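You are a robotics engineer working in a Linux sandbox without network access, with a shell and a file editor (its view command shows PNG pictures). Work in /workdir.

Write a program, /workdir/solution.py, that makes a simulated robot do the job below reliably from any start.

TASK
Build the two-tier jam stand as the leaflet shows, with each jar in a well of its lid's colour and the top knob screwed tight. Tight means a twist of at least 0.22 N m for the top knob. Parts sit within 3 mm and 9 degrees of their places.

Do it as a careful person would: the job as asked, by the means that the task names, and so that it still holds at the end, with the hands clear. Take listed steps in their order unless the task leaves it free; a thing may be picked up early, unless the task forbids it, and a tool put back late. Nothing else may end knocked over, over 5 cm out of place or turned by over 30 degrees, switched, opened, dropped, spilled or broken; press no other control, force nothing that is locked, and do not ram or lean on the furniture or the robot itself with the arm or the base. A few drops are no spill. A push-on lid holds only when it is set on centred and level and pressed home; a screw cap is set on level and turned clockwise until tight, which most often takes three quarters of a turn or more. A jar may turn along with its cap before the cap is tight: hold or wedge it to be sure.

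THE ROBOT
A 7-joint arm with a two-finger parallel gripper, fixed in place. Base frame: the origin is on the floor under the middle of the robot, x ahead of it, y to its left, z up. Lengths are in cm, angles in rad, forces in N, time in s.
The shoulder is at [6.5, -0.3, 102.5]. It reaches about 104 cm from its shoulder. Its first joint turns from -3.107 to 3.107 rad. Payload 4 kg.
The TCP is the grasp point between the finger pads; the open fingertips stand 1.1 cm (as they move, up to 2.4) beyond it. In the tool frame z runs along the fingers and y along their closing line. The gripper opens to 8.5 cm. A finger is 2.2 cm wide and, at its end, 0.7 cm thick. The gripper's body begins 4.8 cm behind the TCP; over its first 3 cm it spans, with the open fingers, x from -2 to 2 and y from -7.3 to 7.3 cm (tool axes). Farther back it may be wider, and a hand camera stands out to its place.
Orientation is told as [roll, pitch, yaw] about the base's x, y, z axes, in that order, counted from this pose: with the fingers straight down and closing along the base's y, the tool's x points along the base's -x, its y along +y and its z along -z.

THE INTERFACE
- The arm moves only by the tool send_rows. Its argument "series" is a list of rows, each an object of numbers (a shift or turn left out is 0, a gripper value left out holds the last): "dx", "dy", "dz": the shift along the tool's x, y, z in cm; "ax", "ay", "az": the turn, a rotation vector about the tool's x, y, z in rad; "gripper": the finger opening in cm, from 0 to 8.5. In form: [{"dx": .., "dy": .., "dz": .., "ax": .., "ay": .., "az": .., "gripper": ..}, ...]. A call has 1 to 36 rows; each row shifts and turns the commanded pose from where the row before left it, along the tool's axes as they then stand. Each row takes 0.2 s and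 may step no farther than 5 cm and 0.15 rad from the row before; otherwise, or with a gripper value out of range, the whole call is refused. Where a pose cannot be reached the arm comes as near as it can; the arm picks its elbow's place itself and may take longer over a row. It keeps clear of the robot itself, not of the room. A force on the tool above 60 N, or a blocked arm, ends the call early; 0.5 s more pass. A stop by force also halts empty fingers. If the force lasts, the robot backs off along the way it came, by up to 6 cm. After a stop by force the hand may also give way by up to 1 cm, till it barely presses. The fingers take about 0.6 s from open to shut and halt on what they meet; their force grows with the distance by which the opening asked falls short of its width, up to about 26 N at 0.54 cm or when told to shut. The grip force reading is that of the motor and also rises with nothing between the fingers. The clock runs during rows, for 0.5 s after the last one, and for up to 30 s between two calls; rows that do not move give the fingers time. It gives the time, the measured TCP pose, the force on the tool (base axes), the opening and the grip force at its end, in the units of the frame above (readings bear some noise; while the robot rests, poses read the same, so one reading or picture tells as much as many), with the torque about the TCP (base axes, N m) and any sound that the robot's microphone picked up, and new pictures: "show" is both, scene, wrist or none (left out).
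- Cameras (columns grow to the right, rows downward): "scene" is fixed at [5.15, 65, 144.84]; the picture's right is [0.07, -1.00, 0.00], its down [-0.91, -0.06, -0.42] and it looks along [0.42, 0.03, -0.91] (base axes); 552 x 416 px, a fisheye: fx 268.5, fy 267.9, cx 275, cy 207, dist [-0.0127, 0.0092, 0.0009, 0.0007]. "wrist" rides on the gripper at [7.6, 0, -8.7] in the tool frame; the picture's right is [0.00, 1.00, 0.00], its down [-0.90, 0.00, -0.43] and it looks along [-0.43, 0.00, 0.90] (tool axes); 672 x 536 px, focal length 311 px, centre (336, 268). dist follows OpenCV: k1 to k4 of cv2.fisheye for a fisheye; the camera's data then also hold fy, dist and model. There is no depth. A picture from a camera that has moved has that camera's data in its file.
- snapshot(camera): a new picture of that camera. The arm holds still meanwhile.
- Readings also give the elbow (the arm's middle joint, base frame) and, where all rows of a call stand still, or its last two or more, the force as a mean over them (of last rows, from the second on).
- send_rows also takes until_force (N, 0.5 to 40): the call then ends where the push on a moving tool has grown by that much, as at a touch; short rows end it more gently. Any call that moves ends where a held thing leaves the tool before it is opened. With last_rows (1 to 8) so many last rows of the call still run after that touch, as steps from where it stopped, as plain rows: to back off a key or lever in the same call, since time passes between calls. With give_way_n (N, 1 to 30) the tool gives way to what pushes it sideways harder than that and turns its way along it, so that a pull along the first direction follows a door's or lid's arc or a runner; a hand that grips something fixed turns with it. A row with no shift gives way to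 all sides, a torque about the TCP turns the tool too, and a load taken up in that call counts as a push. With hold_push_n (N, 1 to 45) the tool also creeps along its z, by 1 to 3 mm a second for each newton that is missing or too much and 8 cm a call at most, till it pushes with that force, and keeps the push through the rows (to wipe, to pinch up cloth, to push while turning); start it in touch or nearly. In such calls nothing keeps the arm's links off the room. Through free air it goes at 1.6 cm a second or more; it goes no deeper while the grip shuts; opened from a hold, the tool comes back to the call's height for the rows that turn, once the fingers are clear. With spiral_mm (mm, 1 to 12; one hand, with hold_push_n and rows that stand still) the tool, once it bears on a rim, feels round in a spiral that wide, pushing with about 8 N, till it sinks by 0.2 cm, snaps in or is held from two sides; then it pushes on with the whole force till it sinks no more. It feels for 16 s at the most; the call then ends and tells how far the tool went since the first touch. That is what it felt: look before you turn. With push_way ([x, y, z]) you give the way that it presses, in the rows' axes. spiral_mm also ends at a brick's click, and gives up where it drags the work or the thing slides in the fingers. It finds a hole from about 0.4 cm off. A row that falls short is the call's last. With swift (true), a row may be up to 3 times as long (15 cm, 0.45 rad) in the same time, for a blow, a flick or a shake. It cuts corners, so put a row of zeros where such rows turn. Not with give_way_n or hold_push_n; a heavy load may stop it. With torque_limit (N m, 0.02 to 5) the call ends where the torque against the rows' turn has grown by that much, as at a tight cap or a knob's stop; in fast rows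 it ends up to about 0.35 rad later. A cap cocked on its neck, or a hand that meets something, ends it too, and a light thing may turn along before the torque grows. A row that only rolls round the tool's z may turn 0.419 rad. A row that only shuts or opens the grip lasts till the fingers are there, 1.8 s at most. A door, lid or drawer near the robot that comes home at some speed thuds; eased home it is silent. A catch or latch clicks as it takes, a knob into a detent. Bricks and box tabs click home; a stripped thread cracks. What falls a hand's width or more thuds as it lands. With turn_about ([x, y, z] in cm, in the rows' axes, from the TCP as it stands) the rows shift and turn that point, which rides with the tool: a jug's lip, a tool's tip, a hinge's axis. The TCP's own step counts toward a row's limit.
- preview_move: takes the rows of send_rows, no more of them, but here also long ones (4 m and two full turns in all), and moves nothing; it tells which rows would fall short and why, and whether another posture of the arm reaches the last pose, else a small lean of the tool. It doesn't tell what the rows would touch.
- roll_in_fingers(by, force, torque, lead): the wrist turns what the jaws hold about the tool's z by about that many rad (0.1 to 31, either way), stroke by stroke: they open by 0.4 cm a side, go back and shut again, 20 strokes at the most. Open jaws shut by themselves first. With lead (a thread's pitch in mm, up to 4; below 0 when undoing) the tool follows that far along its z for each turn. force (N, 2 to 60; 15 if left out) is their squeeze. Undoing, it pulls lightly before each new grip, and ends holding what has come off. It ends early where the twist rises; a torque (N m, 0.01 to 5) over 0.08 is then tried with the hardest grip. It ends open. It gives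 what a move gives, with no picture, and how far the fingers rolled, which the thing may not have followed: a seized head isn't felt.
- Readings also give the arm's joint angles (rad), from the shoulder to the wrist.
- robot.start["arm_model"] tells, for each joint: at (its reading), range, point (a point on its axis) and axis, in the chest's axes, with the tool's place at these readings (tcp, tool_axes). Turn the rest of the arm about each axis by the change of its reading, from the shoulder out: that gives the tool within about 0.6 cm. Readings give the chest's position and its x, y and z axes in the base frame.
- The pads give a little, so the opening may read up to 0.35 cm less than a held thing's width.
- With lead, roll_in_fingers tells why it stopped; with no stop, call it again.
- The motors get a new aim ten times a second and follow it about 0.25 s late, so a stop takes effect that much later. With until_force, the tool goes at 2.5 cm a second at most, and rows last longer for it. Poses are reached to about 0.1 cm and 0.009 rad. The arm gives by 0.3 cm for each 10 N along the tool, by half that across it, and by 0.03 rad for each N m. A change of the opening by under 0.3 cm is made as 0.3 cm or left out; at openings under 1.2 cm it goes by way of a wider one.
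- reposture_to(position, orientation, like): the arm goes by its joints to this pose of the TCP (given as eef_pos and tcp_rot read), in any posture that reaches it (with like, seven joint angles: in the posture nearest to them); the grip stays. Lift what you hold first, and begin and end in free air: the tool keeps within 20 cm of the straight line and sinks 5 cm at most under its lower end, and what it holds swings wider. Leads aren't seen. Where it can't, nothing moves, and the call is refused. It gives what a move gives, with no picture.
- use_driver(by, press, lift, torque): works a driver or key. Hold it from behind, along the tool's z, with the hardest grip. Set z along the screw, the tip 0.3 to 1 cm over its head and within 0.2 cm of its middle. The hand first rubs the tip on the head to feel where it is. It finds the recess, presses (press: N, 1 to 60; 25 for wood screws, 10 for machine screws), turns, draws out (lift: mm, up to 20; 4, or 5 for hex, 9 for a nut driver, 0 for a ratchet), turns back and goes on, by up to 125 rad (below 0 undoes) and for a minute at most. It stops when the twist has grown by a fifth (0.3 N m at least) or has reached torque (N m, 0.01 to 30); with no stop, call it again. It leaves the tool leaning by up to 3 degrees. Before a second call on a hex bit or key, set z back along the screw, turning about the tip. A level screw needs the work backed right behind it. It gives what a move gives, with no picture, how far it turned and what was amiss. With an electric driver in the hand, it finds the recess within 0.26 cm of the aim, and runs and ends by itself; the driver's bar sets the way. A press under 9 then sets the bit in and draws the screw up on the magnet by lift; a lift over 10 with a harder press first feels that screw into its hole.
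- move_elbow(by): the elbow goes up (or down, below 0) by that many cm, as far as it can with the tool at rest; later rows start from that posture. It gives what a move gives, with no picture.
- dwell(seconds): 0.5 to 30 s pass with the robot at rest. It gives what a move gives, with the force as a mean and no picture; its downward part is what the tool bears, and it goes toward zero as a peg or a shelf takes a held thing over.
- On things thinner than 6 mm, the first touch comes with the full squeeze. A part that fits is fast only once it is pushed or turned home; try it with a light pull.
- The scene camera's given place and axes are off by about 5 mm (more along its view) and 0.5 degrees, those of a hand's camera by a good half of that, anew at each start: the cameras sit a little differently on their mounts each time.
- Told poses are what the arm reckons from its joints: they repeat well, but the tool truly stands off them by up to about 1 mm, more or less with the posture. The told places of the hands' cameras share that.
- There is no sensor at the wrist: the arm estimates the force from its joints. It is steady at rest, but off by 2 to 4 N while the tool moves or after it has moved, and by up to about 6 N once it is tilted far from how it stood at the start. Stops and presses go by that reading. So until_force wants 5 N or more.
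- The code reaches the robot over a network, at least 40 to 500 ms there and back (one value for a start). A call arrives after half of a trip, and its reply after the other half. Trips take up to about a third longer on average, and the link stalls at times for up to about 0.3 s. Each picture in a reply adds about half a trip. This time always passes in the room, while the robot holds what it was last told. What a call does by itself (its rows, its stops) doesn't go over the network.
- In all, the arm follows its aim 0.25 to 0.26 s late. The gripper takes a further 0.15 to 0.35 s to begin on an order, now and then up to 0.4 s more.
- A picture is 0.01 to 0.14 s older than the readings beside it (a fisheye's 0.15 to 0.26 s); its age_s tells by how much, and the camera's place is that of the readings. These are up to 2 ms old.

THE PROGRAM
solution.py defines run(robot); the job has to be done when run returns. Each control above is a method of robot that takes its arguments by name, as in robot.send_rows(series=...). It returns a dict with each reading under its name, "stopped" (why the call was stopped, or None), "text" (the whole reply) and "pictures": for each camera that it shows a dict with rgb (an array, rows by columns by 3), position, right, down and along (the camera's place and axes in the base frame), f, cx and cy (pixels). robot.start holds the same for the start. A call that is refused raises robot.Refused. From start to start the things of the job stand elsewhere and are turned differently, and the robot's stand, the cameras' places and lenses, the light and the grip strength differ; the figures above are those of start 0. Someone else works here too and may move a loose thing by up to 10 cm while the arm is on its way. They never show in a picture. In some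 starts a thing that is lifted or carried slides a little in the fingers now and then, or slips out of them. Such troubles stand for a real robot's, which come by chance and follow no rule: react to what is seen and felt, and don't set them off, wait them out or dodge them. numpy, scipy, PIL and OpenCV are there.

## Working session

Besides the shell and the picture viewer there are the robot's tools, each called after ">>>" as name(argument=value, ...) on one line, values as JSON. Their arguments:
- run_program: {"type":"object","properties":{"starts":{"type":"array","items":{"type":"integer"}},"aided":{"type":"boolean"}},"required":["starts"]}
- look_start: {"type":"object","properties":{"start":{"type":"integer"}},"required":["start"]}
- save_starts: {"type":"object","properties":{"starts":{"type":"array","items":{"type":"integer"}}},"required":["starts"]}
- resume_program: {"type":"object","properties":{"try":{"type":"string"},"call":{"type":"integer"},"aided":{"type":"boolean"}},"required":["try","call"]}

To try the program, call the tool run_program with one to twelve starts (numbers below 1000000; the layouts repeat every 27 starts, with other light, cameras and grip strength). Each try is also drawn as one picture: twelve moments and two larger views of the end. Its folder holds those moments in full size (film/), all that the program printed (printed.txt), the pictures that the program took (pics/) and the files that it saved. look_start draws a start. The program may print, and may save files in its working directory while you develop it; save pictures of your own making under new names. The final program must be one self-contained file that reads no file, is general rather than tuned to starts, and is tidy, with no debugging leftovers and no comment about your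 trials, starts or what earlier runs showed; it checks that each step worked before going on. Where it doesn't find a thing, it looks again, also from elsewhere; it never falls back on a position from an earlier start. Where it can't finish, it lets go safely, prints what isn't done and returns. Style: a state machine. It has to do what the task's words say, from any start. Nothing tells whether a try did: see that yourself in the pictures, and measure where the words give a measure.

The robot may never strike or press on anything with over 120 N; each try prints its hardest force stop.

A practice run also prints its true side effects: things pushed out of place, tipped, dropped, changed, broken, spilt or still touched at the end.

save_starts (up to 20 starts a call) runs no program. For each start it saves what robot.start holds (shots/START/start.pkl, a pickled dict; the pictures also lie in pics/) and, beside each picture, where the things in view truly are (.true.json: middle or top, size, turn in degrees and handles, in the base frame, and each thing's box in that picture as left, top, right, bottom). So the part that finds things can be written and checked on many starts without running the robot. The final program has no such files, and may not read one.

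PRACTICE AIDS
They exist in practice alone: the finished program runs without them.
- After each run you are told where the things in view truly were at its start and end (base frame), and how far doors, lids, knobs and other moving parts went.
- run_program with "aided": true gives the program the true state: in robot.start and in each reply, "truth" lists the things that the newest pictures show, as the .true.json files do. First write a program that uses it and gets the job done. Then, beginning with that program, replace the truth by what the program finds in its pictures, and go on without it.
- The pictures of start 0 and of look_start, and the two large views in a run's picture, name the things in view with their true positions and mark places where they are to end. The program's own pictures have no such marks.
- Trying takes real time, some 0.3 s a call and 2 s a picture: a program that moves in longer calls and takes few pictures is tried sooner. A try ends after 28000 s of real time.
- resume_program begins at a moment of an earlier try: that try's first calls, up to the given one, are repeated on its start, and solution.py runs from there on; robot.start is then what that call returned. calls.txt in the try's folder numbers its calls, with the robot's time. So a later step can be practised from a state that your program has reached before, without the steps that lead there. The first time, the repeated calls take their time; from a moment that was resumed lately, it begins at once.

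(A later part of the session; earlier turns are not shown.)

```bash
cd /workdir && cat src/e_planner.py
```

```text
# ---------------------------------------------------------------- the arm's kinematics

def chain(q):
    """For rows of joint angles: the joints' axes and points, the TCP and the tool's axes."""
    frame, point = np.tile(np.eye(3), (len(q), 1, 1)), np.tile(SHOULDER, (len(q), 1))
    axes, points = [], []
    for angle, axis, sign, length in zip(q.T, (2, 1, 2, 1, 2, 1, 2), (1, 1, -1, 1, -1, 1, -1),
                                         (0, 0, UPPER_ARM, 0, FOREARM, 0, WRIST_TO_TCP)):
        axes.append(sign * frame[..., axis])
        points.append(point)
        frame = frame @ spin(axis, sign * angle)
        point = point + length * frame[..., 2]
    return np.stack(axes, 1), np.stack(points, 1), point, frame * [-1, -1, 1]


def wrist_of(poses):
    """Where the wrist is, counted from the shoulder."""
    return poses[..., :3] - WRIST_TO_TCP * axes_at(poses)[..., 2] - SHOULDER


def corner_angle(side, other, opposite):
    """The angle between two sides of a triangle."""
    return np.arccos(np.clip((side ** 2 + other ** 2 - opposite ** 2) / (2 * side * other), -1, 1))


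def slack(poses):
    """How far the wrist is inside the range of reach and bend in which the arm works well."""
    wrist = wrist_of(poses)
    distance, outward = np.linalg.norm(wrist, axis=-1), apart(wrist, (0, 0))
    inner = np.minimum(distance - 27, np.minimum(outward, apart(wrist + SHOULDER, MAST)) - 14)
    droop = corner_angle(FOREARM, distance, UPPER_ARM) - np.arctan2(wrist[..., 2], outward)
    forearm = (spin(2, bearing((0, 0), wrist)) @ spin(1, droop))[..., 0]
    bend = np.arccos(np.clip((forearm * axes_at(poses)[..., 2]).sum(-1), -1, 1))
    return np.minimum(np.minimum(72.4 - distance, inner / 2), 20 * (1.98 - bend))


def posture(pose, swivel, flip):
    """Joint angles for a pose, with the elbow swung sideways by swivel and the wrist flipped or not."""
    wrist = wrist_of(pose)
    distance, toward = np.linalg.norm(wrist), unit(wrist)
    above = unit(UP - toward * toward[2])
    bend = corner_angle(UPPER_ARM, distance, FOREARM)
    upper = np.cos(bend) * toward + np.sin(bend) * rot(swivel * toward) @ above
    facing = bearing((0, 0), wrist)
    q1 = facing + wrap(bearing((0, 0), upper) - facing, np.pi)
    q2 = np.arctan2(upper @ way(q1), upper[2])
    frame = spin(2, q1) @ spin(1, q2)
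    fore = unit((wrist - UPPER_ARM * upper) @ frame)
    q3, q4 = -bearing((0, 0), fore), np.arccos(fore[2])
    rest = (frame @ spin(2, -q3) @ spin(1, q4)).T @ axes_at(pose)
    q5 = wrap(np.pi * flip - bearing((0, 0), rest[:, 2]))
    q6 = np.arccos(np.clip(rest[2, 2], -1, 1)) * (-1 if flip else 1)
    rest = (spin(2, -q5) @ spin(1, q6)).T @ rest
    return np.array([q1, q2, q3, q4, q5, q6, wrap(np.pi - bearing((0, 0), rest[:, 0]))])


def postures(pose):
    return np.array([posture(pose, swivel, flip) for swivel in (0, -0.35, 0.35, -0.7, 0.7) for flip in (0, 1)])


def span(a, b):
    """The length of a move, with turns counted at the hand's size."""
    change = np.asarray(b) - a
    return np.maximum(np.linalg.norm(change[..., :3], axis=-1), 25 * abs(change[..., 3:]).sum(-1))


def spaced(route, step):
    """Poses along a route, at most a step apart."""
    legs = [np.linspace(a, b, int(span(a, b) / step) + 2)[1:] for a, b in zip(route, route[1:]) if span(a, b) > 1e-6]
    return np.vstack([route[:1]] + legs)


def in_reach(pose):
    """This pose, drawn in or pushed out as far as the reach demands."""
    inward = np.append(-way(azimuth(pose)), [0, 0])
    options = pose + np.outer([0, *np.arange(1, 35), *-np.arange(1, 15)], inward)
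    return options[np.argmax(slack(options) > 1.5)]


def perch(pose):
    """A pose in reach that is above this one and above everything on the table."""
    return in_reach(np.maximum(pose, [-np.inf, -np.inf, HIGH, -np.inf, 0]))


# ---------------------------------------------------------------- room to move

SLIDE = 1.8  # room that is left under a load, in case it slides down in the fingers


def cylinder_gaps(points, solids):
    """The distance from each point to the nearest of these upright cylinders."""
    points = points[..., None, :]
    z = points[..., 2]
    return separation(apart(points, solids) - solids[:, 2], np.maximum(solids[:, 3] - z, z - solids[:, 4])).min(-1)


def route_options(start, end, low, area):
    """Routes that rise, go to a point on the way, change their height, go on and sink; the best first."""
    vias = np.vstack([np.linspace(start[:3], end[:3], 5)] + [end[:3] + r * circle(10) for r in (7, 14, 22)])
    rises = np.array([0, 1.5, 3, 4.5, 6, 8, 10, 13, 17, 22, 26])
    heights = [np.append(own + rises, other) for own, other in ((start[2], end[2]), (end[2], start[2]))]
    heights = [np.unique(z[(z >= z[0]) & (z <= max(HIGH, start[2], end[2]))]) for z in heights]
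    which, before, after = combinations(range(len(vias)), *heights).T
    which = which.astype(int)
    share = (apart(start, vias) + 0.01) / (apart(start, vias) + apart(vias, end) + 0.02)
    via = np.hstack([vias, start[3:] + np.outer(share, end[3:] - start[3:])])[which]
    routes = np.stack(np.broadcast_arrays(start, start, via, via, end, end), 1)
    routes[:, 1:3, 2], routes[:, 3:5, 2] = before[:, None], after[:, None]
    lengths, levels = span(routes[:, :-1], routes[:, 1:]), (routes[:, :-1, 2] + routes[:, 1:, 2]) / 2
    cost = (lengths * (1 + (0.25 * (levels - TABLE) if low else 0.05 * abs(HIGH - levels)))).sum(1)
    if low:
        cost += 25 * np.maximum(4 - area(vias), 0)[which] * (which >= 5)
    routes = routes[np.argsort(cost)]
    return routes[slack(routes).min(1) > min(0, slack(start), slack(end)) - 0.3]


class Space:
    """Obstacles, and the room that they leave to the hand, its load and the arm."""

    def __init__(self, things, leaflet):
        self.leaflet = leaflet
        self.solids = np.vstack([[*SHOULDER[:2], 6.0, TABLE, 108.0], [*MAST, 4.5, TABLE, 170.0], solids_of(things)])
        beads = []
        for x, y, r, bottom, top in self.solids:
            if top - bottom > 5 * r:
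                beads += [(x, y, z, r) for z in np.arange(top - 0.5 * r, bottom, -r)]
            else:
                rim = np.vstack([r * circle(int(7 * r) + 4), 0 * UP]) + (x, y, 0)
                beads += [(px, py, z, 0) for z in np.arange(top, bottom, -2.0) for px, py, _ in rim]
        self.beads = np.array(beads)

    def point_room(self, points, solids):
        room = cylinder_gaps(points, solids)
        return np.minimum(room, self.leaflet.distance(points)) if self.leaflet else room

    def hand_room(self, poses, opening):
        """The hand's distance from the obstacles at each pose, up to 3 cm."""
        shape, poses = poses.shape[:-1], poses.reshape(-1, 5)
        axes, boxes = axes_at(poses), hand_boxes(opening)
        corners = np.vstack([combinations(*ranges) for ranges in boxes])
        corners = poses[:, None, :3] + np.vstack([corners, corners * [1, -1, 1]]) @ axes.transpose(0, 2, 1)
        near = (apart(poses[:, None], self.solids) - self.solids[:, 2]).min(0) < 18
        near[0] = True
        room = np.minimum(self.point_room(corners, self.solids[near]).min(1), 3.0)
        local = (self.beads[:, :3] - poses[:, None, :3]) @ axes
        local[..., 1] = abs(local[..., 1])
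        reach = 3 + self.beads[:, 3:]
        inside = (local > boxes[..., 0].min(0) - reach) & (local < boxes[..., 1].max(0) + reach)
        pose, bead = np.nonzero(inside.all(-1))
        gaps = abs(local[pose, bead][:, None] - boxes.mean(2)) - np.diff(boxes)[..., 0] / 2
        np.minimum.at(room, pose, separation(*gaps.T).min(0) - self.beads[bead, 3])
        return room.reshape(shape)

    def load_room(self, poses, load, shape):
        """The distance from the obstacles of a load (in the tool frame) whose solids lie so about its middle."""
        middle = poses[..., :3] + axes_at(poses) @ load.middle
        room, z = np.full(middle.shape[:-1], 3.0), middle[..., 2:]
        sideways = apart(middle[..., None, :], self.solids) - self.solids[:, 2]
        for r, bottom, top in shape:
            upright = np.maximum(self.solids[:, 3] - z - top, z + bottom - self.solids[:, 4])
            room = np.minimum(room, separation(sideways - r, upright).min(-1))
            if self.leaflet:
                room = np.minimum(room, self.leaflet.distance(middle + bottom * UP - r * self.leaflet.front))
        return room

    def strain(self, q, path):
        """For each start posture, how hard the arm finds it to follow a path: 0 is easy, above 5 too hard."""
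        worst, links = np.zeros(len(q)), []
        for pose, turn in zip(path, axes_at(path)):
            axes, points, tcp, tool = chain(q)
            jacobian = np.concatenate([np.cross(axes, tcp[:, None] - points) / 100, axes], 2)
            error = np.hstack([(pose[:3] - tcp) / 100, np.cross(tool, turn, axisa=1, axisb=0).sum(1) / 2])
            normal = jacobian.transpose(0, 2, 1) @ jacobian + 1e-5 * np.eye(6)
            step = (jacobian @ np.linalg.solve(normal, error[..., None]))[..., 0]
            q = q + step
            worst = np.maximum(worst, 6 * ramp(abs(step).max(1), 0.07, 0.3) * bool(links))
            worst = np.maximum(worst, 6 * ramp((JOINT_LIMITS - abs(q)).min(1), 0.3, 0.02))
            links.append(np.linspace(points[:, 3], points[:, 5], 6, axis=1))
            links.append(np.linspace(points[:, 3], points[:, 1], 6, axis=1))
        links = np.concatenate(links, 1)
        room = self.point_room(links, self.solids[1:]).min(1) - 4.6
        return np.maximum(worst, 6 * np.maximum(ramp(room, 3.5, 1.0), ramp(links[..., 2].min(1), 88, 82)))

    def route(self, start, end, opening, load=None, area=None):
        """A free route from one pose to another, low with a load and else high, or None."""
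        ends = np.array([start, end])
        tests = [(lambda poses: self.hand_room(poses, opening))]
        if load:
            carried = load.out_of(start[:3], axes_at(start))
            shape = carried.solids()[:, 2:] - carried.middle[2] * np.array([0, 1, 1])
            if abs(end[4] - start[4]) > 0.3:
                shape = np.hypot(load.radius, load.height / 2) * np.array([[1, -1, 1]])
            shape[:, 1] -= SLIDE * (load.kind != FOOT)
            tests.insert(0, lambda poses: self.load_room(poses, load, shape))
        needs = [np.minimum(room(ends), 0) * [1, 0] + 0.8 * np.maximum(room(ends), 0) - 0.1 for room in tests]

        def is_free(leg):
            path = spaced(leg, 1.5)
            away = 0.2 * apart(path[:, None], ends)
            return slack(path).min() > min(0, *slack(ends)) - 0.3 and all(
                (room(path) >= np.minimum((need + away).min(1), 1.3)).all() for room, need in zip(tests, needs))

        routes = route_options(start, end, bool(load), area)
        legs = np.stack([routes[:, :-1], routes[:, 1:]], 2)
        _, first, names = np.unique(legs.reshape(-1, 10).round(3), axis=0, return_index=True, return_inverse=True)
        legs, names = legs.reshape(-1, 2, 5)[first], names.reshape(len(routes), -1)
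        free = np.full(len(legs), np.nan)
        for _ in range(400):
            left = np.flatnonzero((free[names] != 0).all(1))
            if not len(left):
                break
            untested = [name for name in names[left[0], [0, 4, 3, 1, 2]] if np.isnan(free[name])]
            if not untested:
                return routes[left[0]]
            free[untested[0]] = is_free(legs[untested[0]])
        return None

    def stance_cost(self, poses, opening, rise):
        """How awkward it is to come straight down on each of these poses; infinite where it cannot be done."""
        columns = raised(poses[:, None], np.linspace(0, rise, int(rise / 2.5) + 2))
        reach, cost = slack(columns).min(1), np.full(len(poses), np.inf)
        within = (reach > 0) & (abs(poses[:, 4] - np.mean(TURNING_TILTS)) < np.pi / 4 + 0.12)
        if within.any():
            room = self.hand_room(columns[within], opening).min(1)
            cost[within] = np.where(room > 0.2, 4 * ramp(room, 1.4, 0.2) ** 2, np.inf)
        return cost + 2 * ramp(reach, 4, 0) ** 2 + 0.4 * wrap(poses[:, 3] - azimuth(poses)) ** 2


# ---------------------------------------------------------------- planning a transfer

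# For each kind: its width between the pads, and the height on it of the fingers' lowest corner.
GRIP = {RED: (4.15, 1.4), ORANGE: (4.15, 1.4), PURPLE: (4.15, 1.4), FOOT: (1.0, 6.5),
        LARGE: (2.5, 1.1), SMALL: (2.5, 1.5), BLACK: (2.45, 0.35), BRASS: (2.45, 2.6), GREEN: (2.45, 1.5),
        WASHER: (3.2, 0.15), KNOB: (3.2, 1.3)}
TILTS = (-0.15, 0.0, 0.15, 0.3, 0.45, 0.6, 0.75, 0.93, 1.05)
TURNING_TILTS = (TILTS[-1] - np.pi / 2, TILTS[-1])  # between these, a fallen part gets a quarter turn
TAKING_PLAY, LEAVING_PLAY = 1.6, 0.9  # by how much the fingers are wider than the part

Plan = namedtuple("Plan", "grip joints")


class Job:
    """Bringing a part to a place, which is given on a part of the stand or, with no base, on the table.

    A part is held across its axis, unless it lies and is to be taken endwise.
    """

    def __init__(self, thing, place, base=None, endwise=False):
        self.thing, self.place, self.base, self.endwise = thing, place, base, endwise
        self.kind = thing.kind
        self.width = thing.height if endwise else GRIP[self.kind][0]
        self.on_post = base is not None and base.kind == FOOT
        self.lift = 3.5 if abs(thing.lean - place.lean) > 0.7 else 1.0
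        self.hover = max(7.0, thing.height + 2.0) - GRIP[self.kind][1]  # from here above, the grip is approached

    def goal(self):
        return self.place.out_of(self.base.origin, self.base.axes) if self.base else self.place.copy()

    def rise(self):
        """From how far above its goal the part is lowered."""
        if self.on_post:
            return TABLE + SIZE[FOOT][1] + 0.8 - seat(self.kind)
        return max(self.lift, 1.7 * (self.kind != FOOT))

    def stopover(self, place):
        """The pose near a place at which the carrying ends, and from which load and goal are looked at."""
        above = raised(place, self.rise())
        if not self.on_post:
            return raised(above, SLIDE if self.base else 0.0)
        turns = np.array([0, -0.5, 0.5, -1.0, 1.0])
        options = above - np.pad(way(place[3] + turns), ((0, 0), (0, 2))) * (1.45 * self.thing.radius + 2.4)
        return options[np.argmax(np.minimum(slack(options), 3) - abs(turns))]

    def leeway(self):
        """How far above its goal the part may come to a stop and still have arrived."""
        if self.kind == FOOT:  # its weight makes it sink in the fingers
            return 4.0
        if not self.base or self.kind == KNOB:
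            return 1.25
        return 0.6 if self.on_post else 0.25

    def retreat(self):
        """How far the hand goes straight up after letting go."""
        return max(self.rise(), self.thing.height - GRIP[self.kind][1] + 1.5)

    def headings(self, thing):
        """Headings for the hand at the part in this pose; a square or lying one allows only a few."""
        if np.sin(thing.lean) > 0.2:
            headings = bearing((0, 0), thing.axes[:, 2]) + np.array([0, np.pi]) + self.endwise * np.pi / 2
        elif thing.radius > 5 and (thing is self.thing or self.on_post):
            headings = thing.yaw + np.arange(4) * np.pi / 2
        else:
            headings = azimuth(thing.origin) + np.linspace(-2.1, 2.1, 17)
        turns = wrap(headings - azimuth(thing.origin))
        return azimuth(thing.origin) + turns[abs(turns) < (2.6 if thing.lying else 2.2)]

    def tilts(self):
        """The hand's tilts that suit: the post has to pass the hand, and the knob is turned from above."""
        if self.kind == FOOT:
            return TILTS[-2:]
        if self.kind == KNOB and self.on_post:
            return (0.0,)
        return TURNING_TILTS if self.lift > 1 else TILTS

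    def grips(self, headings, tilts):
        """The hand's poses for holding the part at each of these headings and tilts."""
        thing, low = self.thing, GRIP[self.kind][1]
        anchor = thing.point(low * UP)
        if not thing.upright:
            waist = thing.middle if self.endwise else thing.point((low + 1.3) * UP)
            anchor = at_height(waist, max(waist[2] - 1.15, TABLE + 0.15))
        heading, tilt = combinations(headings, tilts).T
        side = np.where(tilt < 0, PAD, -PAD)[:, None]
        corner = anchor + way(heading) * side * (1 - abs(tilt[:, None]) / 0.8)
        axes = attitude(heading, tilt)
        return np.column_stack([corner - axes[..., 0] * side - axes[..., 2] * fingertip(self.width), heading, tilt])


def placings(load, goal, headings):
    """The hand's poses that bring a load (in the tool frame) to a goal, at these headings."""
    k = 2 if abs(load.axes[1, 2]) < 0.7 else 0  # an axis of the load that swings with the tilt
    held, wanted = load.axes[:, k], goal.axes[:, k] @ attitude(headings, 0.0)
    tilt = wrap(np.arctan2(held[0], -held[2]) - np.arctan2(wanted[:, 0], -wanted[:, 2]))
    return np.column_stack([goal.origin - attitude(headings, tilt) @ load.origin, headings, tilt])


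class Planner:
    """Chooses grips, places and routes for the world as it is now known."""

    def __init__(self, world, without=None, things=None):
        self.world = world
        self.space = Space([t for t in things or world.obstacles() if t is not without], world.leaflet)

    def route(self, start, end, opening, load=None):
        return self.space.route(start, end, opening, load, self.world.margin)

    def best_posture(self, path):
        """The posture in which to begin a path, and its cost."""
        joints = postures(path[0])
        strain = self.space.strain(joints, path)
        cost = np.where(strain < 5, strain, 50) + 0.15 * abs(joints[:, [2, 4]]).sum(1)
        return joints[np.argmin(cost)], cost.min()

    def easy_route(self, start, end, opening, joints):
        """A short route for the empty hand that the arm can follow from this posture, or None."""
        route = self.route(start, end, opening) if span(start, end) < 45 else None
        return route if route is not None and self.space.strain(joints[None], spaced(route, 1.5))[0] < 4 else None

    def vantage(self, point, turn, distance, height, tilt):
        """A pose for looking at a point, as asked or else one that is easier to reach; None if there is none."""
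        for steep, share in combinations((1, 0.5), (1, 0.6, 0.3, 0)):
            heading = azimuth(point) + share * turn
            pose = in_reach(np.array([*at_height(point - distance * way(heading), height), heading, steep * tilt]))
            if slack(pose) > 0 and self.space.hand_room(pose[None], OPEN)[0] > 1.5:
                route = self.route(perch(pose), pose, OPEN)
                if route is not None and self.best_posture(spaced(route, 1.5))[1] < 4:
                    return pose
        return self.vantage(point, turn, distance, height + 7, tilt) if height < HIGH else None

    def stances(self, poses, opening, rise):
        """The possible ones of these poses with their costs; one that has failed before costs more."""
        cost = self.space.stance_cost(poses, opening, rise)
        cost += sum(3 * ramp(span(failed, poses), 10, 0) for failed in self.world.failed)
        return poses[cost < np.inf], cost[cost < np.inf]

    def grip_options(self, job):
        """The possible grips for a job, with their costs."""
        poses = job.grips(job.headings(job.thing), job.tilts())
        poses, cost = self.stances(poses, job.width + TAKING_PLAY, job.hover)
        return poses, cost + (poses[:, 4] - 0.3) ** 2

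    def reaches(self, thing):
        """Whether the arm gets at a thing with ease."""
        job = Job(thing, thing)
        poses, costs = self.grip_options(job)
        for i in np.argsort(costs)[:4]:
            approach = self.route(perch(poses[i]), raised(poses[i], job.hover), OPEN)
            if approach is not None:
                path = spaced(np.vstack([approach, poses[i]]), 1.5)
                if costs[i] + self.best_posture(path)[1] < 4.2:
                    return True
        return False

    def place_options(self, job, load):
        """The possible poses for setting a load down, with their costs."""
        goal = job.goal()
        return self.stances(placings(load, goal, job.headings(goal)), job.width + LEAVING_PLAY, job.retreat())

    def carry_path(self, job, load, start, place):
        """The route from start to the stopover for a place and the path of the whole delivery, or None."""
        end = job.stopover(place)
        route = self.route(start, end, job.width, load) if slack(end) > 0 else None
        ceiling = max(start[2], end[2]) + 0.5 if job.kind == FOOT else np.inf  # the foot is too heavy to lift high
        if route is None or route[:, 2].max() > ceiling:
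            return None
        return route, spaced(np.vstack([route, raised(place, job.rise()), place]), 1.5)

    def transfer(self, job):
        """The best grip for a job and the posture in which to begin it, or None."""
        options, places = [], {}
        for grip, cost in zip(*self.grip_options(job)):
            load = job.thing.into(grip[:3], axes_at(grip))
            hold = (grip[4], *load.axes[:, 2].round(1))
            if hold not in places:
                places[hold] = self.place_options(job, load)
            poses, costs = places[hold]
            costs = cost + costs + 0.3 * (grip[3] - azimuth(grip) - poses[:, 3] + azimuth(poses)) ** 2
            options += [(total, grip, place, load) for total, place in zip(costs, poses)]
        best, plan = np.inf, None
        for cost, grip, place, load in sorted(options, key=lambda option: option[0])[:30]:
            if cost + 0.7 > best:
                break
            approach = self.route(perch(grip), raised(grip, job.hover), OPEN)
            delivery = self.carry_path(job, load, raised(grip, job.lift), place)
            if approach is not None and delivery:
                joints, strain = self.best_posture(np.vstack([spaced(np.vstack([approach, grip]), 1.5), delivery[1]]))
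                if strain < 50 and cost + strain < best:
                    best, plan = cost + strain, Plan(grip, joints)
        return plan

    def delivery(self, job, load, start, joints):
        """The best route for a held load from where it is to the stopover at its goal, or None."""
        poses, costs = self.place_options(job, load)
        costs = costs + 0.3 * (poses[:, 3] - azimuth(poses) - start[3] + azimuth(start)) ** 2
        best, chosen = np.inf, None
        for i in np.argsort(costs)[:12]:
            if costs[i] + 0.5 > best:
                break
            found = self.carry_path(job, load, start, poses[i])
            total = costs[i] + 2 * self.space.strain(joints[None], found[1])[0] if found else np.inf
            if total < best:
                best, chosen = total, found[0]
        return chosen


# ---------------------------------------------------------------- choosing the next job

def all_goals(origin, axes):
    """Each part where it is to end, in the leaflet's order, for a foot with this pose."""
    goals = [Thing(FOOT, origin, axes)]
    for kind in STACK:
        part = Thing(kind, at_height(origin, seat(kind)), axes)
        goals += [part] + [Thing(jar, part.point(middle + PLATE * UP)) for middle, jar in wells(kind)]
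    return goals


def open_places(world):
    """The places of the leaflet's first step that is not done, and the part on which they are given."""
    for kind in STACK:
        part = world.on_stand(kind)
        if not part:
            return [Thing(kind, (seat(kind) - TABLE) * UP)], world.stand[0]
        empty = [Thing(jar, middle + PLATE * UP) for middle, jar in wells(kind)
                 if all(apart(t.origin, part.point(middle)) > 1 for t in world.riders(part))]
        if empty:
            return empty, part
    return [], None


def building_site(world):
    """Where to build: at the foot if the arm can work there, else at the handiest place near it."""
    foot, steps = world.stand[0], np.arange(-24, 24.1, 1.5)

    def suits(places, play):
        behind = world.leaflet.distance(places) if world.leaflet else np.inf
        return (abs(radius(places) - 54) < 8 + play) & (behind > 16.5 - play)

    places = foot.origin + combinations(steps, steps, [0])
    places = places[suits(places, 0) & (world.margin(places) > foot.radius)]
    if world.on_stand(LARGE) or suits(foot.origin, 3) or world.handled[foot] > 2 or not len(places):
        return foot.origin
    cost = apart(places, foot.origin)
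    for thing in world.loose():
        cost += (2 + 3 * thing.radius) * hinders(thing, thing.origin, foot, places)
    return places[np.argmin(cost)]


def hinders(thing, spot, foot, site):
    """Whether a part at a spot is in the way of the foot going to its site, or of the large tier there."""
    path = np.linspace(foot.origin, site, 8, axis=-2)
    passed = apart(np.asarray(spot)[..., None, :], path).min(-1) < foot.radius + thing.radius + 1.5
    covered = apart(spot, site) < SIZE[LARGE][0] + thing.radius + 1.3
    return (passed & (apart(site, foot.origin) > 0.5)) | (covered & (thing.kind not in (BLACK, LARGE)))


def later_planner(world, site, kind):
    """A planner that sees only the stand, as it will be when a part of this kind is needed."""
    goals = all_goals(site, world.stand[0].axes)
    last = max(i for i, goal in enumerate(goals) if goal.kind == kind)
    return Planner(world, things=goals[:last + (kind in JARS)])


def in_the_way(world, site):
    """The loose parts that the stand would cover or cut off, the nearest first."""
    near = sorted((t for t in world.loose() if apart(t.origin, site) < 40), key=lambda t: apart(t.origin, site))
    return (t for t in near if hinders(t, t.origin, world.stand[0], site)
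            or not later_planner(world, site, t.kind).reaches(t))


def free_spots(world, thing, site):
    """Free and handy spots of the table for a part, the best first."""
    steps = np.arange(-90, 90, 2.0)
    spots = combinations(SHOULDER[0] + steps, steps, [TABLE])
    beside = apart(spots, site) - SIZE[LARGE][0] - thing.radius
    fit = (abs(radius(spots) - 55) < 20) & (beside > 3.5) & ~hinders(thing, spots, world.stand[0], site)
    spots, beside = spots[fit], beside[fit]
    others = Space([t for t in world.obstacles() if t is not thing], world.leaflet)
    room = others.point_room(spots + 0.5 * UP, others.solids) - thing.radius
    cost = 0.04 * apart(spots, thing.origin) + 4 * ramp(room, 6, 1.5) ** 2 + ((radius(spots) - 55) / 9) ** 2
    inside = world.margin(spots) - thing.radius
    cost += 1.5 * ramp(beside, 9, 3) + 2 * ramp(inside, 8, 0)
    cost[(room < 1.5) | (inside < 0) | (apart(spots, thing.origin) < 4 * thing.upright)] = np.inf
    later = later_planner(world, site, thing.kind)
    for _ in range(12):
        spot = spots[np.argmin(cost)]
        if cost.min() < np.inf and later.reaches(resting(thing.kind, spot, 0.0, thing.yaw)):
            yield spot
        cost[apart(spots, spot) < 5] = np.inf


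def asides(world, thing, site):
    """Jobs that stand a part on a free spot or else lay a fallen one there so that it can be stood up."""
    if world.handled[thing] > 4:
        return
    spots, planner = [], Planner(world, thing)
    for spot in islice(free_spots(world, thing, site), 4):
        spots.append(spot)
        yield Job(thing, resting(thing.kind, spot))
    for spot in spots * (not thing.upright):
        for turn in (2.3, -2.3, 1.5, -1.5):
            laid = resting(thing.kind, spot, np.pi / 2, azimuth(spot) + turn)
            if planner.transfer(Job(laid, resting(thing.kind, spot))):
                yield from (Job(thing, laid, endwise=endwise) for endwise in sorted({False, thing.lying}))


def refuges(world, source):
    """Places for a held part that cannot go to its goal: where it was taken, and then free spots."""
    yield source
    for spot in free_spots(world, source, world.stand[0].origin):
        yield Thing(source.kind, source.origin + spot - at_height(source.middle, source.level), source.axes)


def possible_jobs(world):
    """The jobs that would bring the work on, the most fitting first."""
    foot, site = world.stand[0], building_site(world)
    for thing in world.loose():
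        if not thing.upright:
            yield from asides(world, thing, site)
    if not world.on_stand(LARGE):
        for thing in in_the_way(world, site):
            yield from asides(world, thing, site)
    if apart(site, foot.origin) > 0.5:
        yield Job(foot, Thing(FOOT, site))
    places, base = open_places(world)
    jobs = [Job(thing, place, base) for place in places for thing in world.loose(place.kind)]
    jobs.sort(key=lambda job: 0.1 * apart(job.thing.origin, site) - radius(job.goal().origin))
    yield from [job for job in jobs if job.thing.upright][:8]
    for thing in dict.fromkeys(job.thing for job in jobs):
        for near in sorted(world.loose(), key=lambda t: apart(t.origin, thing.origin) - t.radius)[:3]:
            yield from asides(world, near, site)


def next_job(world):
    """The first possible job for which there is a plan, and that plan."""
    for job in possible_jobs(world):
        plan = Planner(world, job.thing).transfer(job)
        if plan:
            return job, plan
    return None, None
```

```bash
cd /workdir && cat src/a_base.py src/b_parts.py
```

```text
"""Builds the two-tier jam stand of the leaflet.

The hand camera finds the parts by colour, locates them by fitting their outlines and
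calibrates itself on them. A planner picks hand poses that are in reach and clear of
the other things. A state machine works through the leaflet's steps and checks each.
Lengths are in cm, angles in rad, all in the robot's base frame unless said otherwise.
"""
from collections import Counter, namedtuple
from enum import Enum
from itertools import islice

import cv2
import numpy as np
from scipy.spatial.transform import Rotation

UP = np.array([0.0, 0.0, 1.0])
TABLE = 74.0
HIGH = 106.0  # a hand at this height is above everything on the table


# ---------------------------------------------------------------- geometry

def wrap(angle, period=2 * np.pi):
    return (angle + period / 2) % period - period / 2


def unit(v):
    return v / max(np.linalg.norm(v), 1e-9)


def ramp(x, low, high):
    """0 at low, 1 at high."""
    return np.clip((x - low) / (high - low), 0, 1)


def way(angle):
    """The level unit vector at this angle, or one for each of an array of angles."""
    return np.stack([np.cos(angle), np.sin(angle), np.zeros_like(angle)], -1)


def circle(count):
    return way((np.arange(count) + 0.5) * 2 * np.pi / max(count, 1))


def apart(a, b):
    """The level distance between points."""
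    a, b = np.asarray(a), np.asarray(b)
    return np.hypot(a[..., 0] - b[..., 0], a[..., 1] - b[..., 1])


def bearing(a, b):
    """The direction in which b lies from a."""
    a, b = np.asarray(a), np.asarray(b)
    return np.arctan2(b[..., 1] - a[..., 1], b[..., 0] - a[..., 0])


def at_height(point, z):
    return np.array([point[0], point[1], z], float)


def combinations(*lists):
    """All ways to take one value from each list, as rows."""
    return np.stack(np.meshgrid(*lists, indexing="ij"), -1).reshape(-1, len(lists)).astype(float)


def separation(*gaps):
    """The signed distance that results from gaps along directions at right angles."""
    outside = np.sqrt(sum(np.maximum(gap, 0) ** 2 for gap in gaps))
    widest = gaps[0]
    for gap in gaps[1:]:
        widest = np.maximum(widest, gap)
    return outside + np.minimum(widest, 0)


def rot(vector):
    return Rotation.from_rotvec(vector).as_matrix()


def rotvec(matrix):
    return Rotation.from_matrix(matrix).as_rotvec()


def spin(axis, angle):
    """Rotations about a coordinate axis (0, 1 or 2), for one angle or an array of them."""
    angle = np.asarray(angle, float)
    i, j = (axis + 1) % 3, (axis + 2) % 3
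    m = np.zeros(angle.shape + (3, 3))
    m[..., axis, axis] = 1
    m[..., i, i] = m[..., j, j] = np.cos(angle)
    m[..., j, i] = np.sin(angle)
    m[..., i, j] = -np.sin(angle)
    return m


# ---------------------------------------------------------------- the robot's build

# A pose of the hand is [x, y, z, heading, tilt]: the camera is on the heading's side of the
# hand, and the fingers are swung that way from straight down by the tilt.

SHOULDER = np.array([6.0, 0.0, 102.47])
MAST = np.array([-7.7, 13.0])
UPPER_ARM, FOREARM, WRIST_TO_TCP = 42.1, 31.43, 30.95
JOINT_LIMITS = np.array([3.05, 2.2, 3.05, 2.53, 3.05, 2.04, 3.05])
FINGERS_DOWN = np.diag([-1.0, 1.0, -1.0])
OPEN, PAD = 8.5, 1.1  # the widest opening, and half the width of a finger


def azimuth(point):
    return bearing(SHOULDER, point)


def radius(point):
    return apart(point, SHOULDER)


def attitude(heading, tilt):
    """The tool's axes at this heading and tilt."""
    return spin(2, heading) @ spin(1, -np.asarray(tilt)) @ np.diag([1.0, -1.0, -1.0])


def axes_at(poses):
    return attitude(poses[..., 3], poses[..., 4])


def raised(poses, height):
    return poses + np.multiply.outer(height, [0, 0, 1, 0, 0])


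def at_pose(pose, z):
    return raised(pose, z - pose[2])


def ring_pose(angle, distance, z, tilt):
    """The pose at this azimuth and distance from the shoulder that heads outward."""
    return np.array([*at_height(SHOULDER + distance * way(angle), z), angle, tilt])


def arc(start, end):
    """A route from one pose to another that leads round the shoulder."""
    count = int(abs(azimuth(end) - azimuth(start)) / 0.5) + 2
    route = np.linspace(start, end, count)
    angles, distances = np.linspace(*[(azimuth(pose), radius(pose)) for pose in (start, end)], count).T
    route[:, :2] = (SHOULDER + distances[:, None] * way(angles))[:, :2]
    return route


def tool_pose(reply):
    turn = Rotation.from_euler("xyz", reply["tcp_rot"]).as_matrix()
    return np.array(reply["eef_pos"], float), turn @ FINGERS_DOWN


def fingertip(opening):
    """How far the fingertips stand beyond the TCP."""
    return np.sqrt(5.7 ** 2 - (opening / 2 - 0.65) ** 2) - 3.3


def hand_hulls(opening):
    """Convex pieces of the hand that its camera sees, as corner points in the tool frame."""
    gap, tip = opening / 2, fingertip(opening)
    knuckle = combinations((-1.9, 1.9), (gap + 0.1, gap + 3.1), (tip - 4.7,))
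    pad = np.vstack([combinations((-PAD, PAD), (gap, gap + 0.85), (tip,)),
                     combinations((-PAD, PAD), (gap, gap + 1.4), (tip - 1.9, tip - 3.8))])
    joint = np.vstack([combinations((-1.4, 1.4), (gap + 0.1, gap + 1.9), (tip - 3.5,)), knuckle])
    links = np.vstack([knuckle, combinations((-1.9, 1.9), (0.7, 7.3), (-7.0,))])
    right = [pad, joint, links]
    return right + [h * [1, -1, 1] for h in right] + [combinations((-2, 2), (-3.5, 3.5), (-4.8, -7.0))]


def hand_boxes(opening):
    """One half of the hand, from the fingertip to the wrist, as ranges along the tool's axes."""
    gap, tip = opening / 2, fingertip(opening)
    return np.array([[(-PAD, PAD), (gap, gap + 0.9), (tip - 1.0, tip)],
                     [(-PAD, PAD), (gap, gap + 1.35), (tip - 3.8, tip - 1.0)],
                     [(-1.95, 1.95), (gap, gap + 3.1), (-4.8, tip - 3.8)],
                     [(-2.0, 2.0), (-1.0, 6.4 + 0.22 * gap), (-10.4, -4.8)],
                     [(-5.5, 0.0), (-1.0, 2.0), (-12.4, -8.7)],
                     [(0.0, 10.2), (-1.0, 1.5), (-12.5, -8.4)],
                     [(-3.75, 3.75), (-1.0, 3.75), (-15.0, -10.4)],
                     [(-4.5, 8.6), (-1.0, 4.6), (-17.5, -14.3)],
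                     [(-4.5, 4.5), (-1.0, 4.5), (-WRIST_TO_TCP, -17.5)]])


# ---------------------------------------------------------------- the parts

RED, ORANGE, PURPLE = "red jar", "orange jar", "purple jar"
FOOT, LARGE, SMALL = "foot", "large tier", "small tier"
BLACK, BRASS, GREEN = "black sleeve", "brass sleeve", "green sleeve"
WASHER, KNOB = "washer", "top knob"
JARS, TIERS, SLEEVES = (RED, ORANGE, PURPLE), (LARGE, SMALL), (BLACK, BRASS, GREEN)
STACK = (BLACK, LARGE, BRASS, SMALL, GREEN, WASHER, KNOB)  # on the post, from the bottom up

# radius and height
SIZE = {RED: (2.07, 4.2), ORANGE: (2.07, 4.2), PURPLE: (2.07, 4.2),
        FOOT: (7.2, 20.6), LARGE: (11.5, 2.8), SMALL: (7.8, 2.8),
        BLACK: (1.23, 2.0), BRASS: (1.23, 5.2), GREEN: (1.23, 3.4),
        WASHER: (1.62, 0.8), KNOB: (1.63, 3.6)}
COUNT = {kind: 4 if kind in JARS else 1 for kind in SIZE}

FOOT_RIM, FOOT_TOP, POST_TOP = 1.0, 2.0, 17.2  # heights on the foot; the stud stands on the post
PLATE, RING = 0.7, 1.3  # heights on a tier
LID, LABEL, KNOB_HEAD = 3.2, (0.89, 2.49), (1.8, 3.1)  # heights on a jar and on the knob
POST, HUB, HOLE = 0.49, 1.24, 0.54  # half widths of the square shapes
GLASS, JAR_BASE, KNOB_TOP, KNOB_STEM = 2.06, 1.98, 1.27, 1.08  # radii
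STUD, STUD_TIP, SLEEVE_BORE, WASHER_BORE = 0.38, 0.28, 0.87, 0.5
WELL, WELL_RING = 2.25, 2.64  # radii of a well, inside and outside
TIER_PLAY = 0.035  # the angle by which a tier can tip on the post


def wells(kind):
    """The middles of a part's wells in its own frame, each with the jar that it takes."""
    if kind == LARGE:
        return [(8.7 * way(k * np.pi / 4), (RED, ORANGE)[k % 2]) for k in range(8)]
    return [(5.0 * way(k * np.pi / 2), PURPLE) for k in range(4) if kind == SMALL]


def seat(kind):
    """The height at which a part sits on the post."""
    return TABLE + FOOT_TOP + sum(SIZE[below][1] for below in STACK[:STACK.index(kind)])


def line(a, b, count, weight):
    """Edge samples (point, tangent, weight) along a straight edge."""
    s = (np.arange(count)[:, None] + 0.5) / count
    return np.hstack([a + s * (b - a), np.tile(np.append(unit(b - a), weight), (count, 1))])


def round_edges(eye, r, z0, z1, count, middle=(0, 0, 0), bore=False, crease=0.5, low=0.4, sides=0, weight=1.0):
    """Edge samples of a cylinder or a bore that are seen from eye.

    crease weighs the near end's rim where it meets a visible wall, low the far end's rim.
    """
    out = circle(count)
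    to_eye = (eye - middle) * [1, 1, 0]
    wall_seen = (out @ to_eye > r) != bore
    if eye[2] < (z0 + z1) / 2:
        z0, z1 = z1, z0
    cap_seen = abs(eye[2] - z0) > abs(z1 - z0)
    found = []
    for z, share in ((z1, np.where(wall_seen, crease if cap_seen else 1.0, float(cap_seen))),
                     (z0, low * wall_seen)):
        found.append(np.column_stack([middle + r * out + z * UP, np.cross(UP, out), weight * share]))
    distance = np.linalg.norm(to_eye)
    if sides and distance > r + 0.15 * abs(eye[2] - z1):
        for sign in (-1, 1):
            side = middle + r * way(bearing(middle, eye) + sign * np.arccos(r / distance))
            found.append(line(side + z0 * UP, side + z1 * UP, sides, 1.0))
    found = np.vstack(found)
    return found[found[:, 6] > 0]


def wall_edge(eye, r, z, count, weight):
    """Edge samples of a line round a cylinder's wall, where it faces the eye well."""
    out = circle(count)
    out = out[out @ eye - r > 0.17 * abs(eye[2] - z)]
    return np.column_stack([r * out + z * UP, np.cross(UP, out), np.full(len(out), weight)])


def square_edges(eye, half, z0, z1, count, rim=1.0, upright=1.0, crease=0.5):
    """Edge samples of the top rim and the upright edges of a square prism."""
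    found = [np.zeros((0, 7))]
    for k in range(4):
        normal, onward = way(k * np.pi / 2), way((k + 1) * np.pi / 2)
        corner = half * (normal + onward)
        seen = eye @ normal > half, eye @ onward > half
        if rim:
            middle = half * normal + z1 * UP
            found.append(line(middle - 0.8 * half * onward, middle + 0.8 * half * onward,
                              count, rim * (crease if seen[0] else 1.0)))
        if upright and any(seen):
            found.append(line(corner + z0 * UP, corner + z1 * UP, count, upright * (crease if all(seen) else 1.0)))
    return np.vstack(found)


def passes(points, eye, solids):
    """Whether the lines from these points to an eye pass by upright cylinders (x, y, radius, bottom, top)."""
    free, ray = np.ones(points.shape[:-1], bool), eye - points + 1e-9
    for x, y, r, bottom, top in solids:
        enter, leave = np.sort([(z - points[..., 2]) / ray[..., 2] for z in (bottom, top)], 0)
        enter, leave = np.maximum(enter, 0), np.minimum(leave, 1)
        nearest = (((x, y) - points[..., :2]) * ray[..., :2]).sum(-1) / (ray[..., :2] ** 2).sum(-1)
        passing = points + ray * np.minimum(np.maximum(nearest, enter), leave)[..., None]
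        free &= (enter > leave) | (apart(passing, (x, y)) > r)
    return free


def outline(kind, eye, upright):
    """Edge samples of a part as seen from eye, all in the part's own frame."""
    (r, height), body = SIZE[kind], []
    end_on = 1.0 if upright else ramp((abs(eye[2] - height / 2) - height / 2) / np.linalg.norm(eye), 0.15, 0.6)
    low = 0.3 if upright else 1.0  # the rim on which a part stands lies in its shadow
    if kind in JARS:
        found = [round_edges(eye, r, LID, height - 0.05, 48, crease=0, low=0.15 if eye[2] > height else 1, sides=3)]
        found += [wall_edge(eye, GLASS, z, 48, 0.7) for z in LABEL]
        if not upright:
            body = [(0, 0, GLASS - 0.05, 0.3, height - 0.1)]
            found += [round_edges(eye, JAR_BASE, 0, LID, 48, crease=0, low=0.7),
                      round_edges(eye, GLASS, 0.4, 2.6, 0, sides=6)]
    elif kind in SLEEVES:
        found = [round_edges(eye, r, 0, height, 32, crease=end_on / 2, low=low, sides=int((1 + 3.4 * low) * height)),
                 round_edges(eye, SLEEVE_BORE, 0, height, 24, bore=True, crease=1, low=0, weight=end_on)]
    elif kind == WASHER:
        found = [round_edges(eye, r, 0, height, 40, crease=end_on, low=1 - upright),
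                 round_edges(eye, WASHER_BORE, 0, height, 12, bore=True, crease=1, low=0, weight=end_on)]
    elif kind == KNOB:
        neck, shoulder = KNOB_HEAD
        body = [(0, 0, r - 0.05, neck + 0.05, shoulder - 0.05), (0, 0, KNOB_STEM - 0.05, 0.05, shoulder)]
        found = [round_edges(eye, r, neck, shoulder, int(20 + 20 * end_on), crease=0, low=0.5, sides=3 if upright else 6),
                 round_edges(eye, KNOB_TOP, neck + 0.5, height, int(20 - 10 * end_on), crease=end_on, low=1),
                 round_edges(eye, KNOB_STEM, 0, neck + 0.5, 24, crease=end_on / 2, low=low, sides=8),
                 round_edges(eye, WASHER_BORE, 0, neck, 12, bore=True, crease=1, low=0, weight=end_on)]
    elif kind in TIERS:
        found = [round_edges(eye, r, 0, PLATE, 72, crease=0.3, low=0),
                 square_edges(eye, HUB, PLATE, height, 5, upright=0.5),
                 square_edges(eye, HOLE, 0, height, 2, upright=0, crease=1)]
        for middle, _ in wells(kind):
            found.append(round_edges(eye, WELL_RING, PLATE, RING, 20, middle, crease=0))
            found.append(round_edges(eye, WELL, PLATE, RING, 20, middle, bore=True, crease=0))
    else:
        found = [round_edges(eye, r, 0, FOOT_RIM, 72, crease=0, low=0.3),
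                 round_edges(eye, STUD, POST_TOP + 0.5, height - 0.2, 12, crease=0, low=0, sides=8),
                 round_edges(eye, STUD_TIP, 0, height, 12, crease=1, low=0)]
    found = np.vstack(found)
    return found[passes(found[:, :3], eye, body)]


class Thing:
    """A part and its pose: the middle of its underside, and its axes."""

    def __init__(self, kind, origin, axes=None, score=0.0):
        self.kind, self.score = kind, score
        self.origin = np.array(origin, float)
        self.axes = np.eye(3) if axes is None else np.array(axes, float)
        self.radius, self.height = SIZE[kind]
        self.poise = 0.0  # the evidence that a jar's ends are not swapped

    def copy(self):
        return Thing(self.kind, self.origin, self.axes, self.score)

    def take_pose(self, other):
        self.origin, self.axes = other.origin.copy(), other.axes.copy()

    def point(self, local):
        return self.origin + np.asarray(local, float) @ self.axes.T

    def out_of(self, origin, axes):
        """This thing, taken from a frame with this origin and these axes into the base frame."""
        return Thing(self.kind, origin + axes @ self.origin, axes @ self.axes, self.score)

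    def into(self, origin, axes):
        return self.out_of(-axes.T @ origin, axes.T)

    @property
    def middle(self):
        return self.point(self.height / 2 * UP)

    @property
    def yaw(self):
        return float(np.arctan2(self.axes[1, 0], self.axes[0, 0]))

    @property
    def lean(self):
        return float(np.arccos(np.clip(self.axes[2, 2], -1, 1)))

    @property
    def upright(self):
        return bool(self.lean < 0.6)

    @property
    def lying(self):
        return bool(abs(self.lean - np.pi / 2) < np.pi / 2 - 0.6)

    @property
    def level(self):
        """The height of what the thing rests on."""
        return self.middle[2] - (self.radius if self.lying else self.height / 2)

    def matches(self, other):
        """Whether two findings tell of the same part in the same pose."""
        parallel = self.axes[:, 2] @ other.axes[:, 2]
        parallel = parallel if self.kind == KNOB else abs(parallel)
        return self.kind == other.kind and apart(self.middle, other.middle) < 1.5 and parallel > 0.95

    def edges(self, eye):
        """Points, tangents and weights of the edges that are seen from eye."""
        found = outline(self.kind, (eye - self.origin) @ self.axes, self.upright)
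        return self.point(found[:, :3]), found[:, 3:6] @ self.axes.T, found[:, 6]

    def solids(self):
        """Upright cylinders (x, y, radius, bottom, top) that enclose the thing."""
        if self.lying:
            overhang = max(self.height / 2 - 0.6 * self.radius, 0)
            middles = self.middle + np.outer((-overhang, 0, overhang), self.axes[:, 2])
            return np.array([[x, y, 1.05 * self.radius, z - self.radius, z + self.radius] for x, y, z in middles])
        if self.kind == FOOT:
            shape = [(self.radius, FOOT_RIM), (4.0, 1.8), (POST * 2 ** 0.5, self.height)]
        elif self.kind in TIERS:
            shape = [(self.radius, RING), (HUB * 2 ** 0.5, self.height)]
        else:
            shape = [(self.radius, self.height)]
        x, y, z = self.middle - self.height / 2 * UP
        sway = np.sin(self.lean) * (self.lean > 0.1)
        return np.array([[x, y, r, z - sway * r, z + top + sway * r] for r, top in shape])


def resting(kind, spot, lean=0.0, yaw=0.0):
    """A part that rests with its middle above a spot, its top leaning toward yaw."""
    thing = Thing(kind, spot, spin(2, yaw) @ spin(1, lean))
    thing.origin += spot - at_height(thing.middle, thing.level)
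    return thing


def solids_of(things):
    return np.vstack([np.zeros((0, 5))] + [thing.solids() for thing in things])


def carry_along(things, before, after):
    """Moves things as if they were fixed to a part that went from one pose to another."""
    for thing in things:
        thing.take_pose(thing.into(before.origin, before.axes).out_of(after.origin, after.axes))


def shift_along(things, before, after):
    """Shifts things by as much as a part went from one pose to another."""
    for thing in things:
        thing.origin = thing.origin + after.origin - before.origin
```

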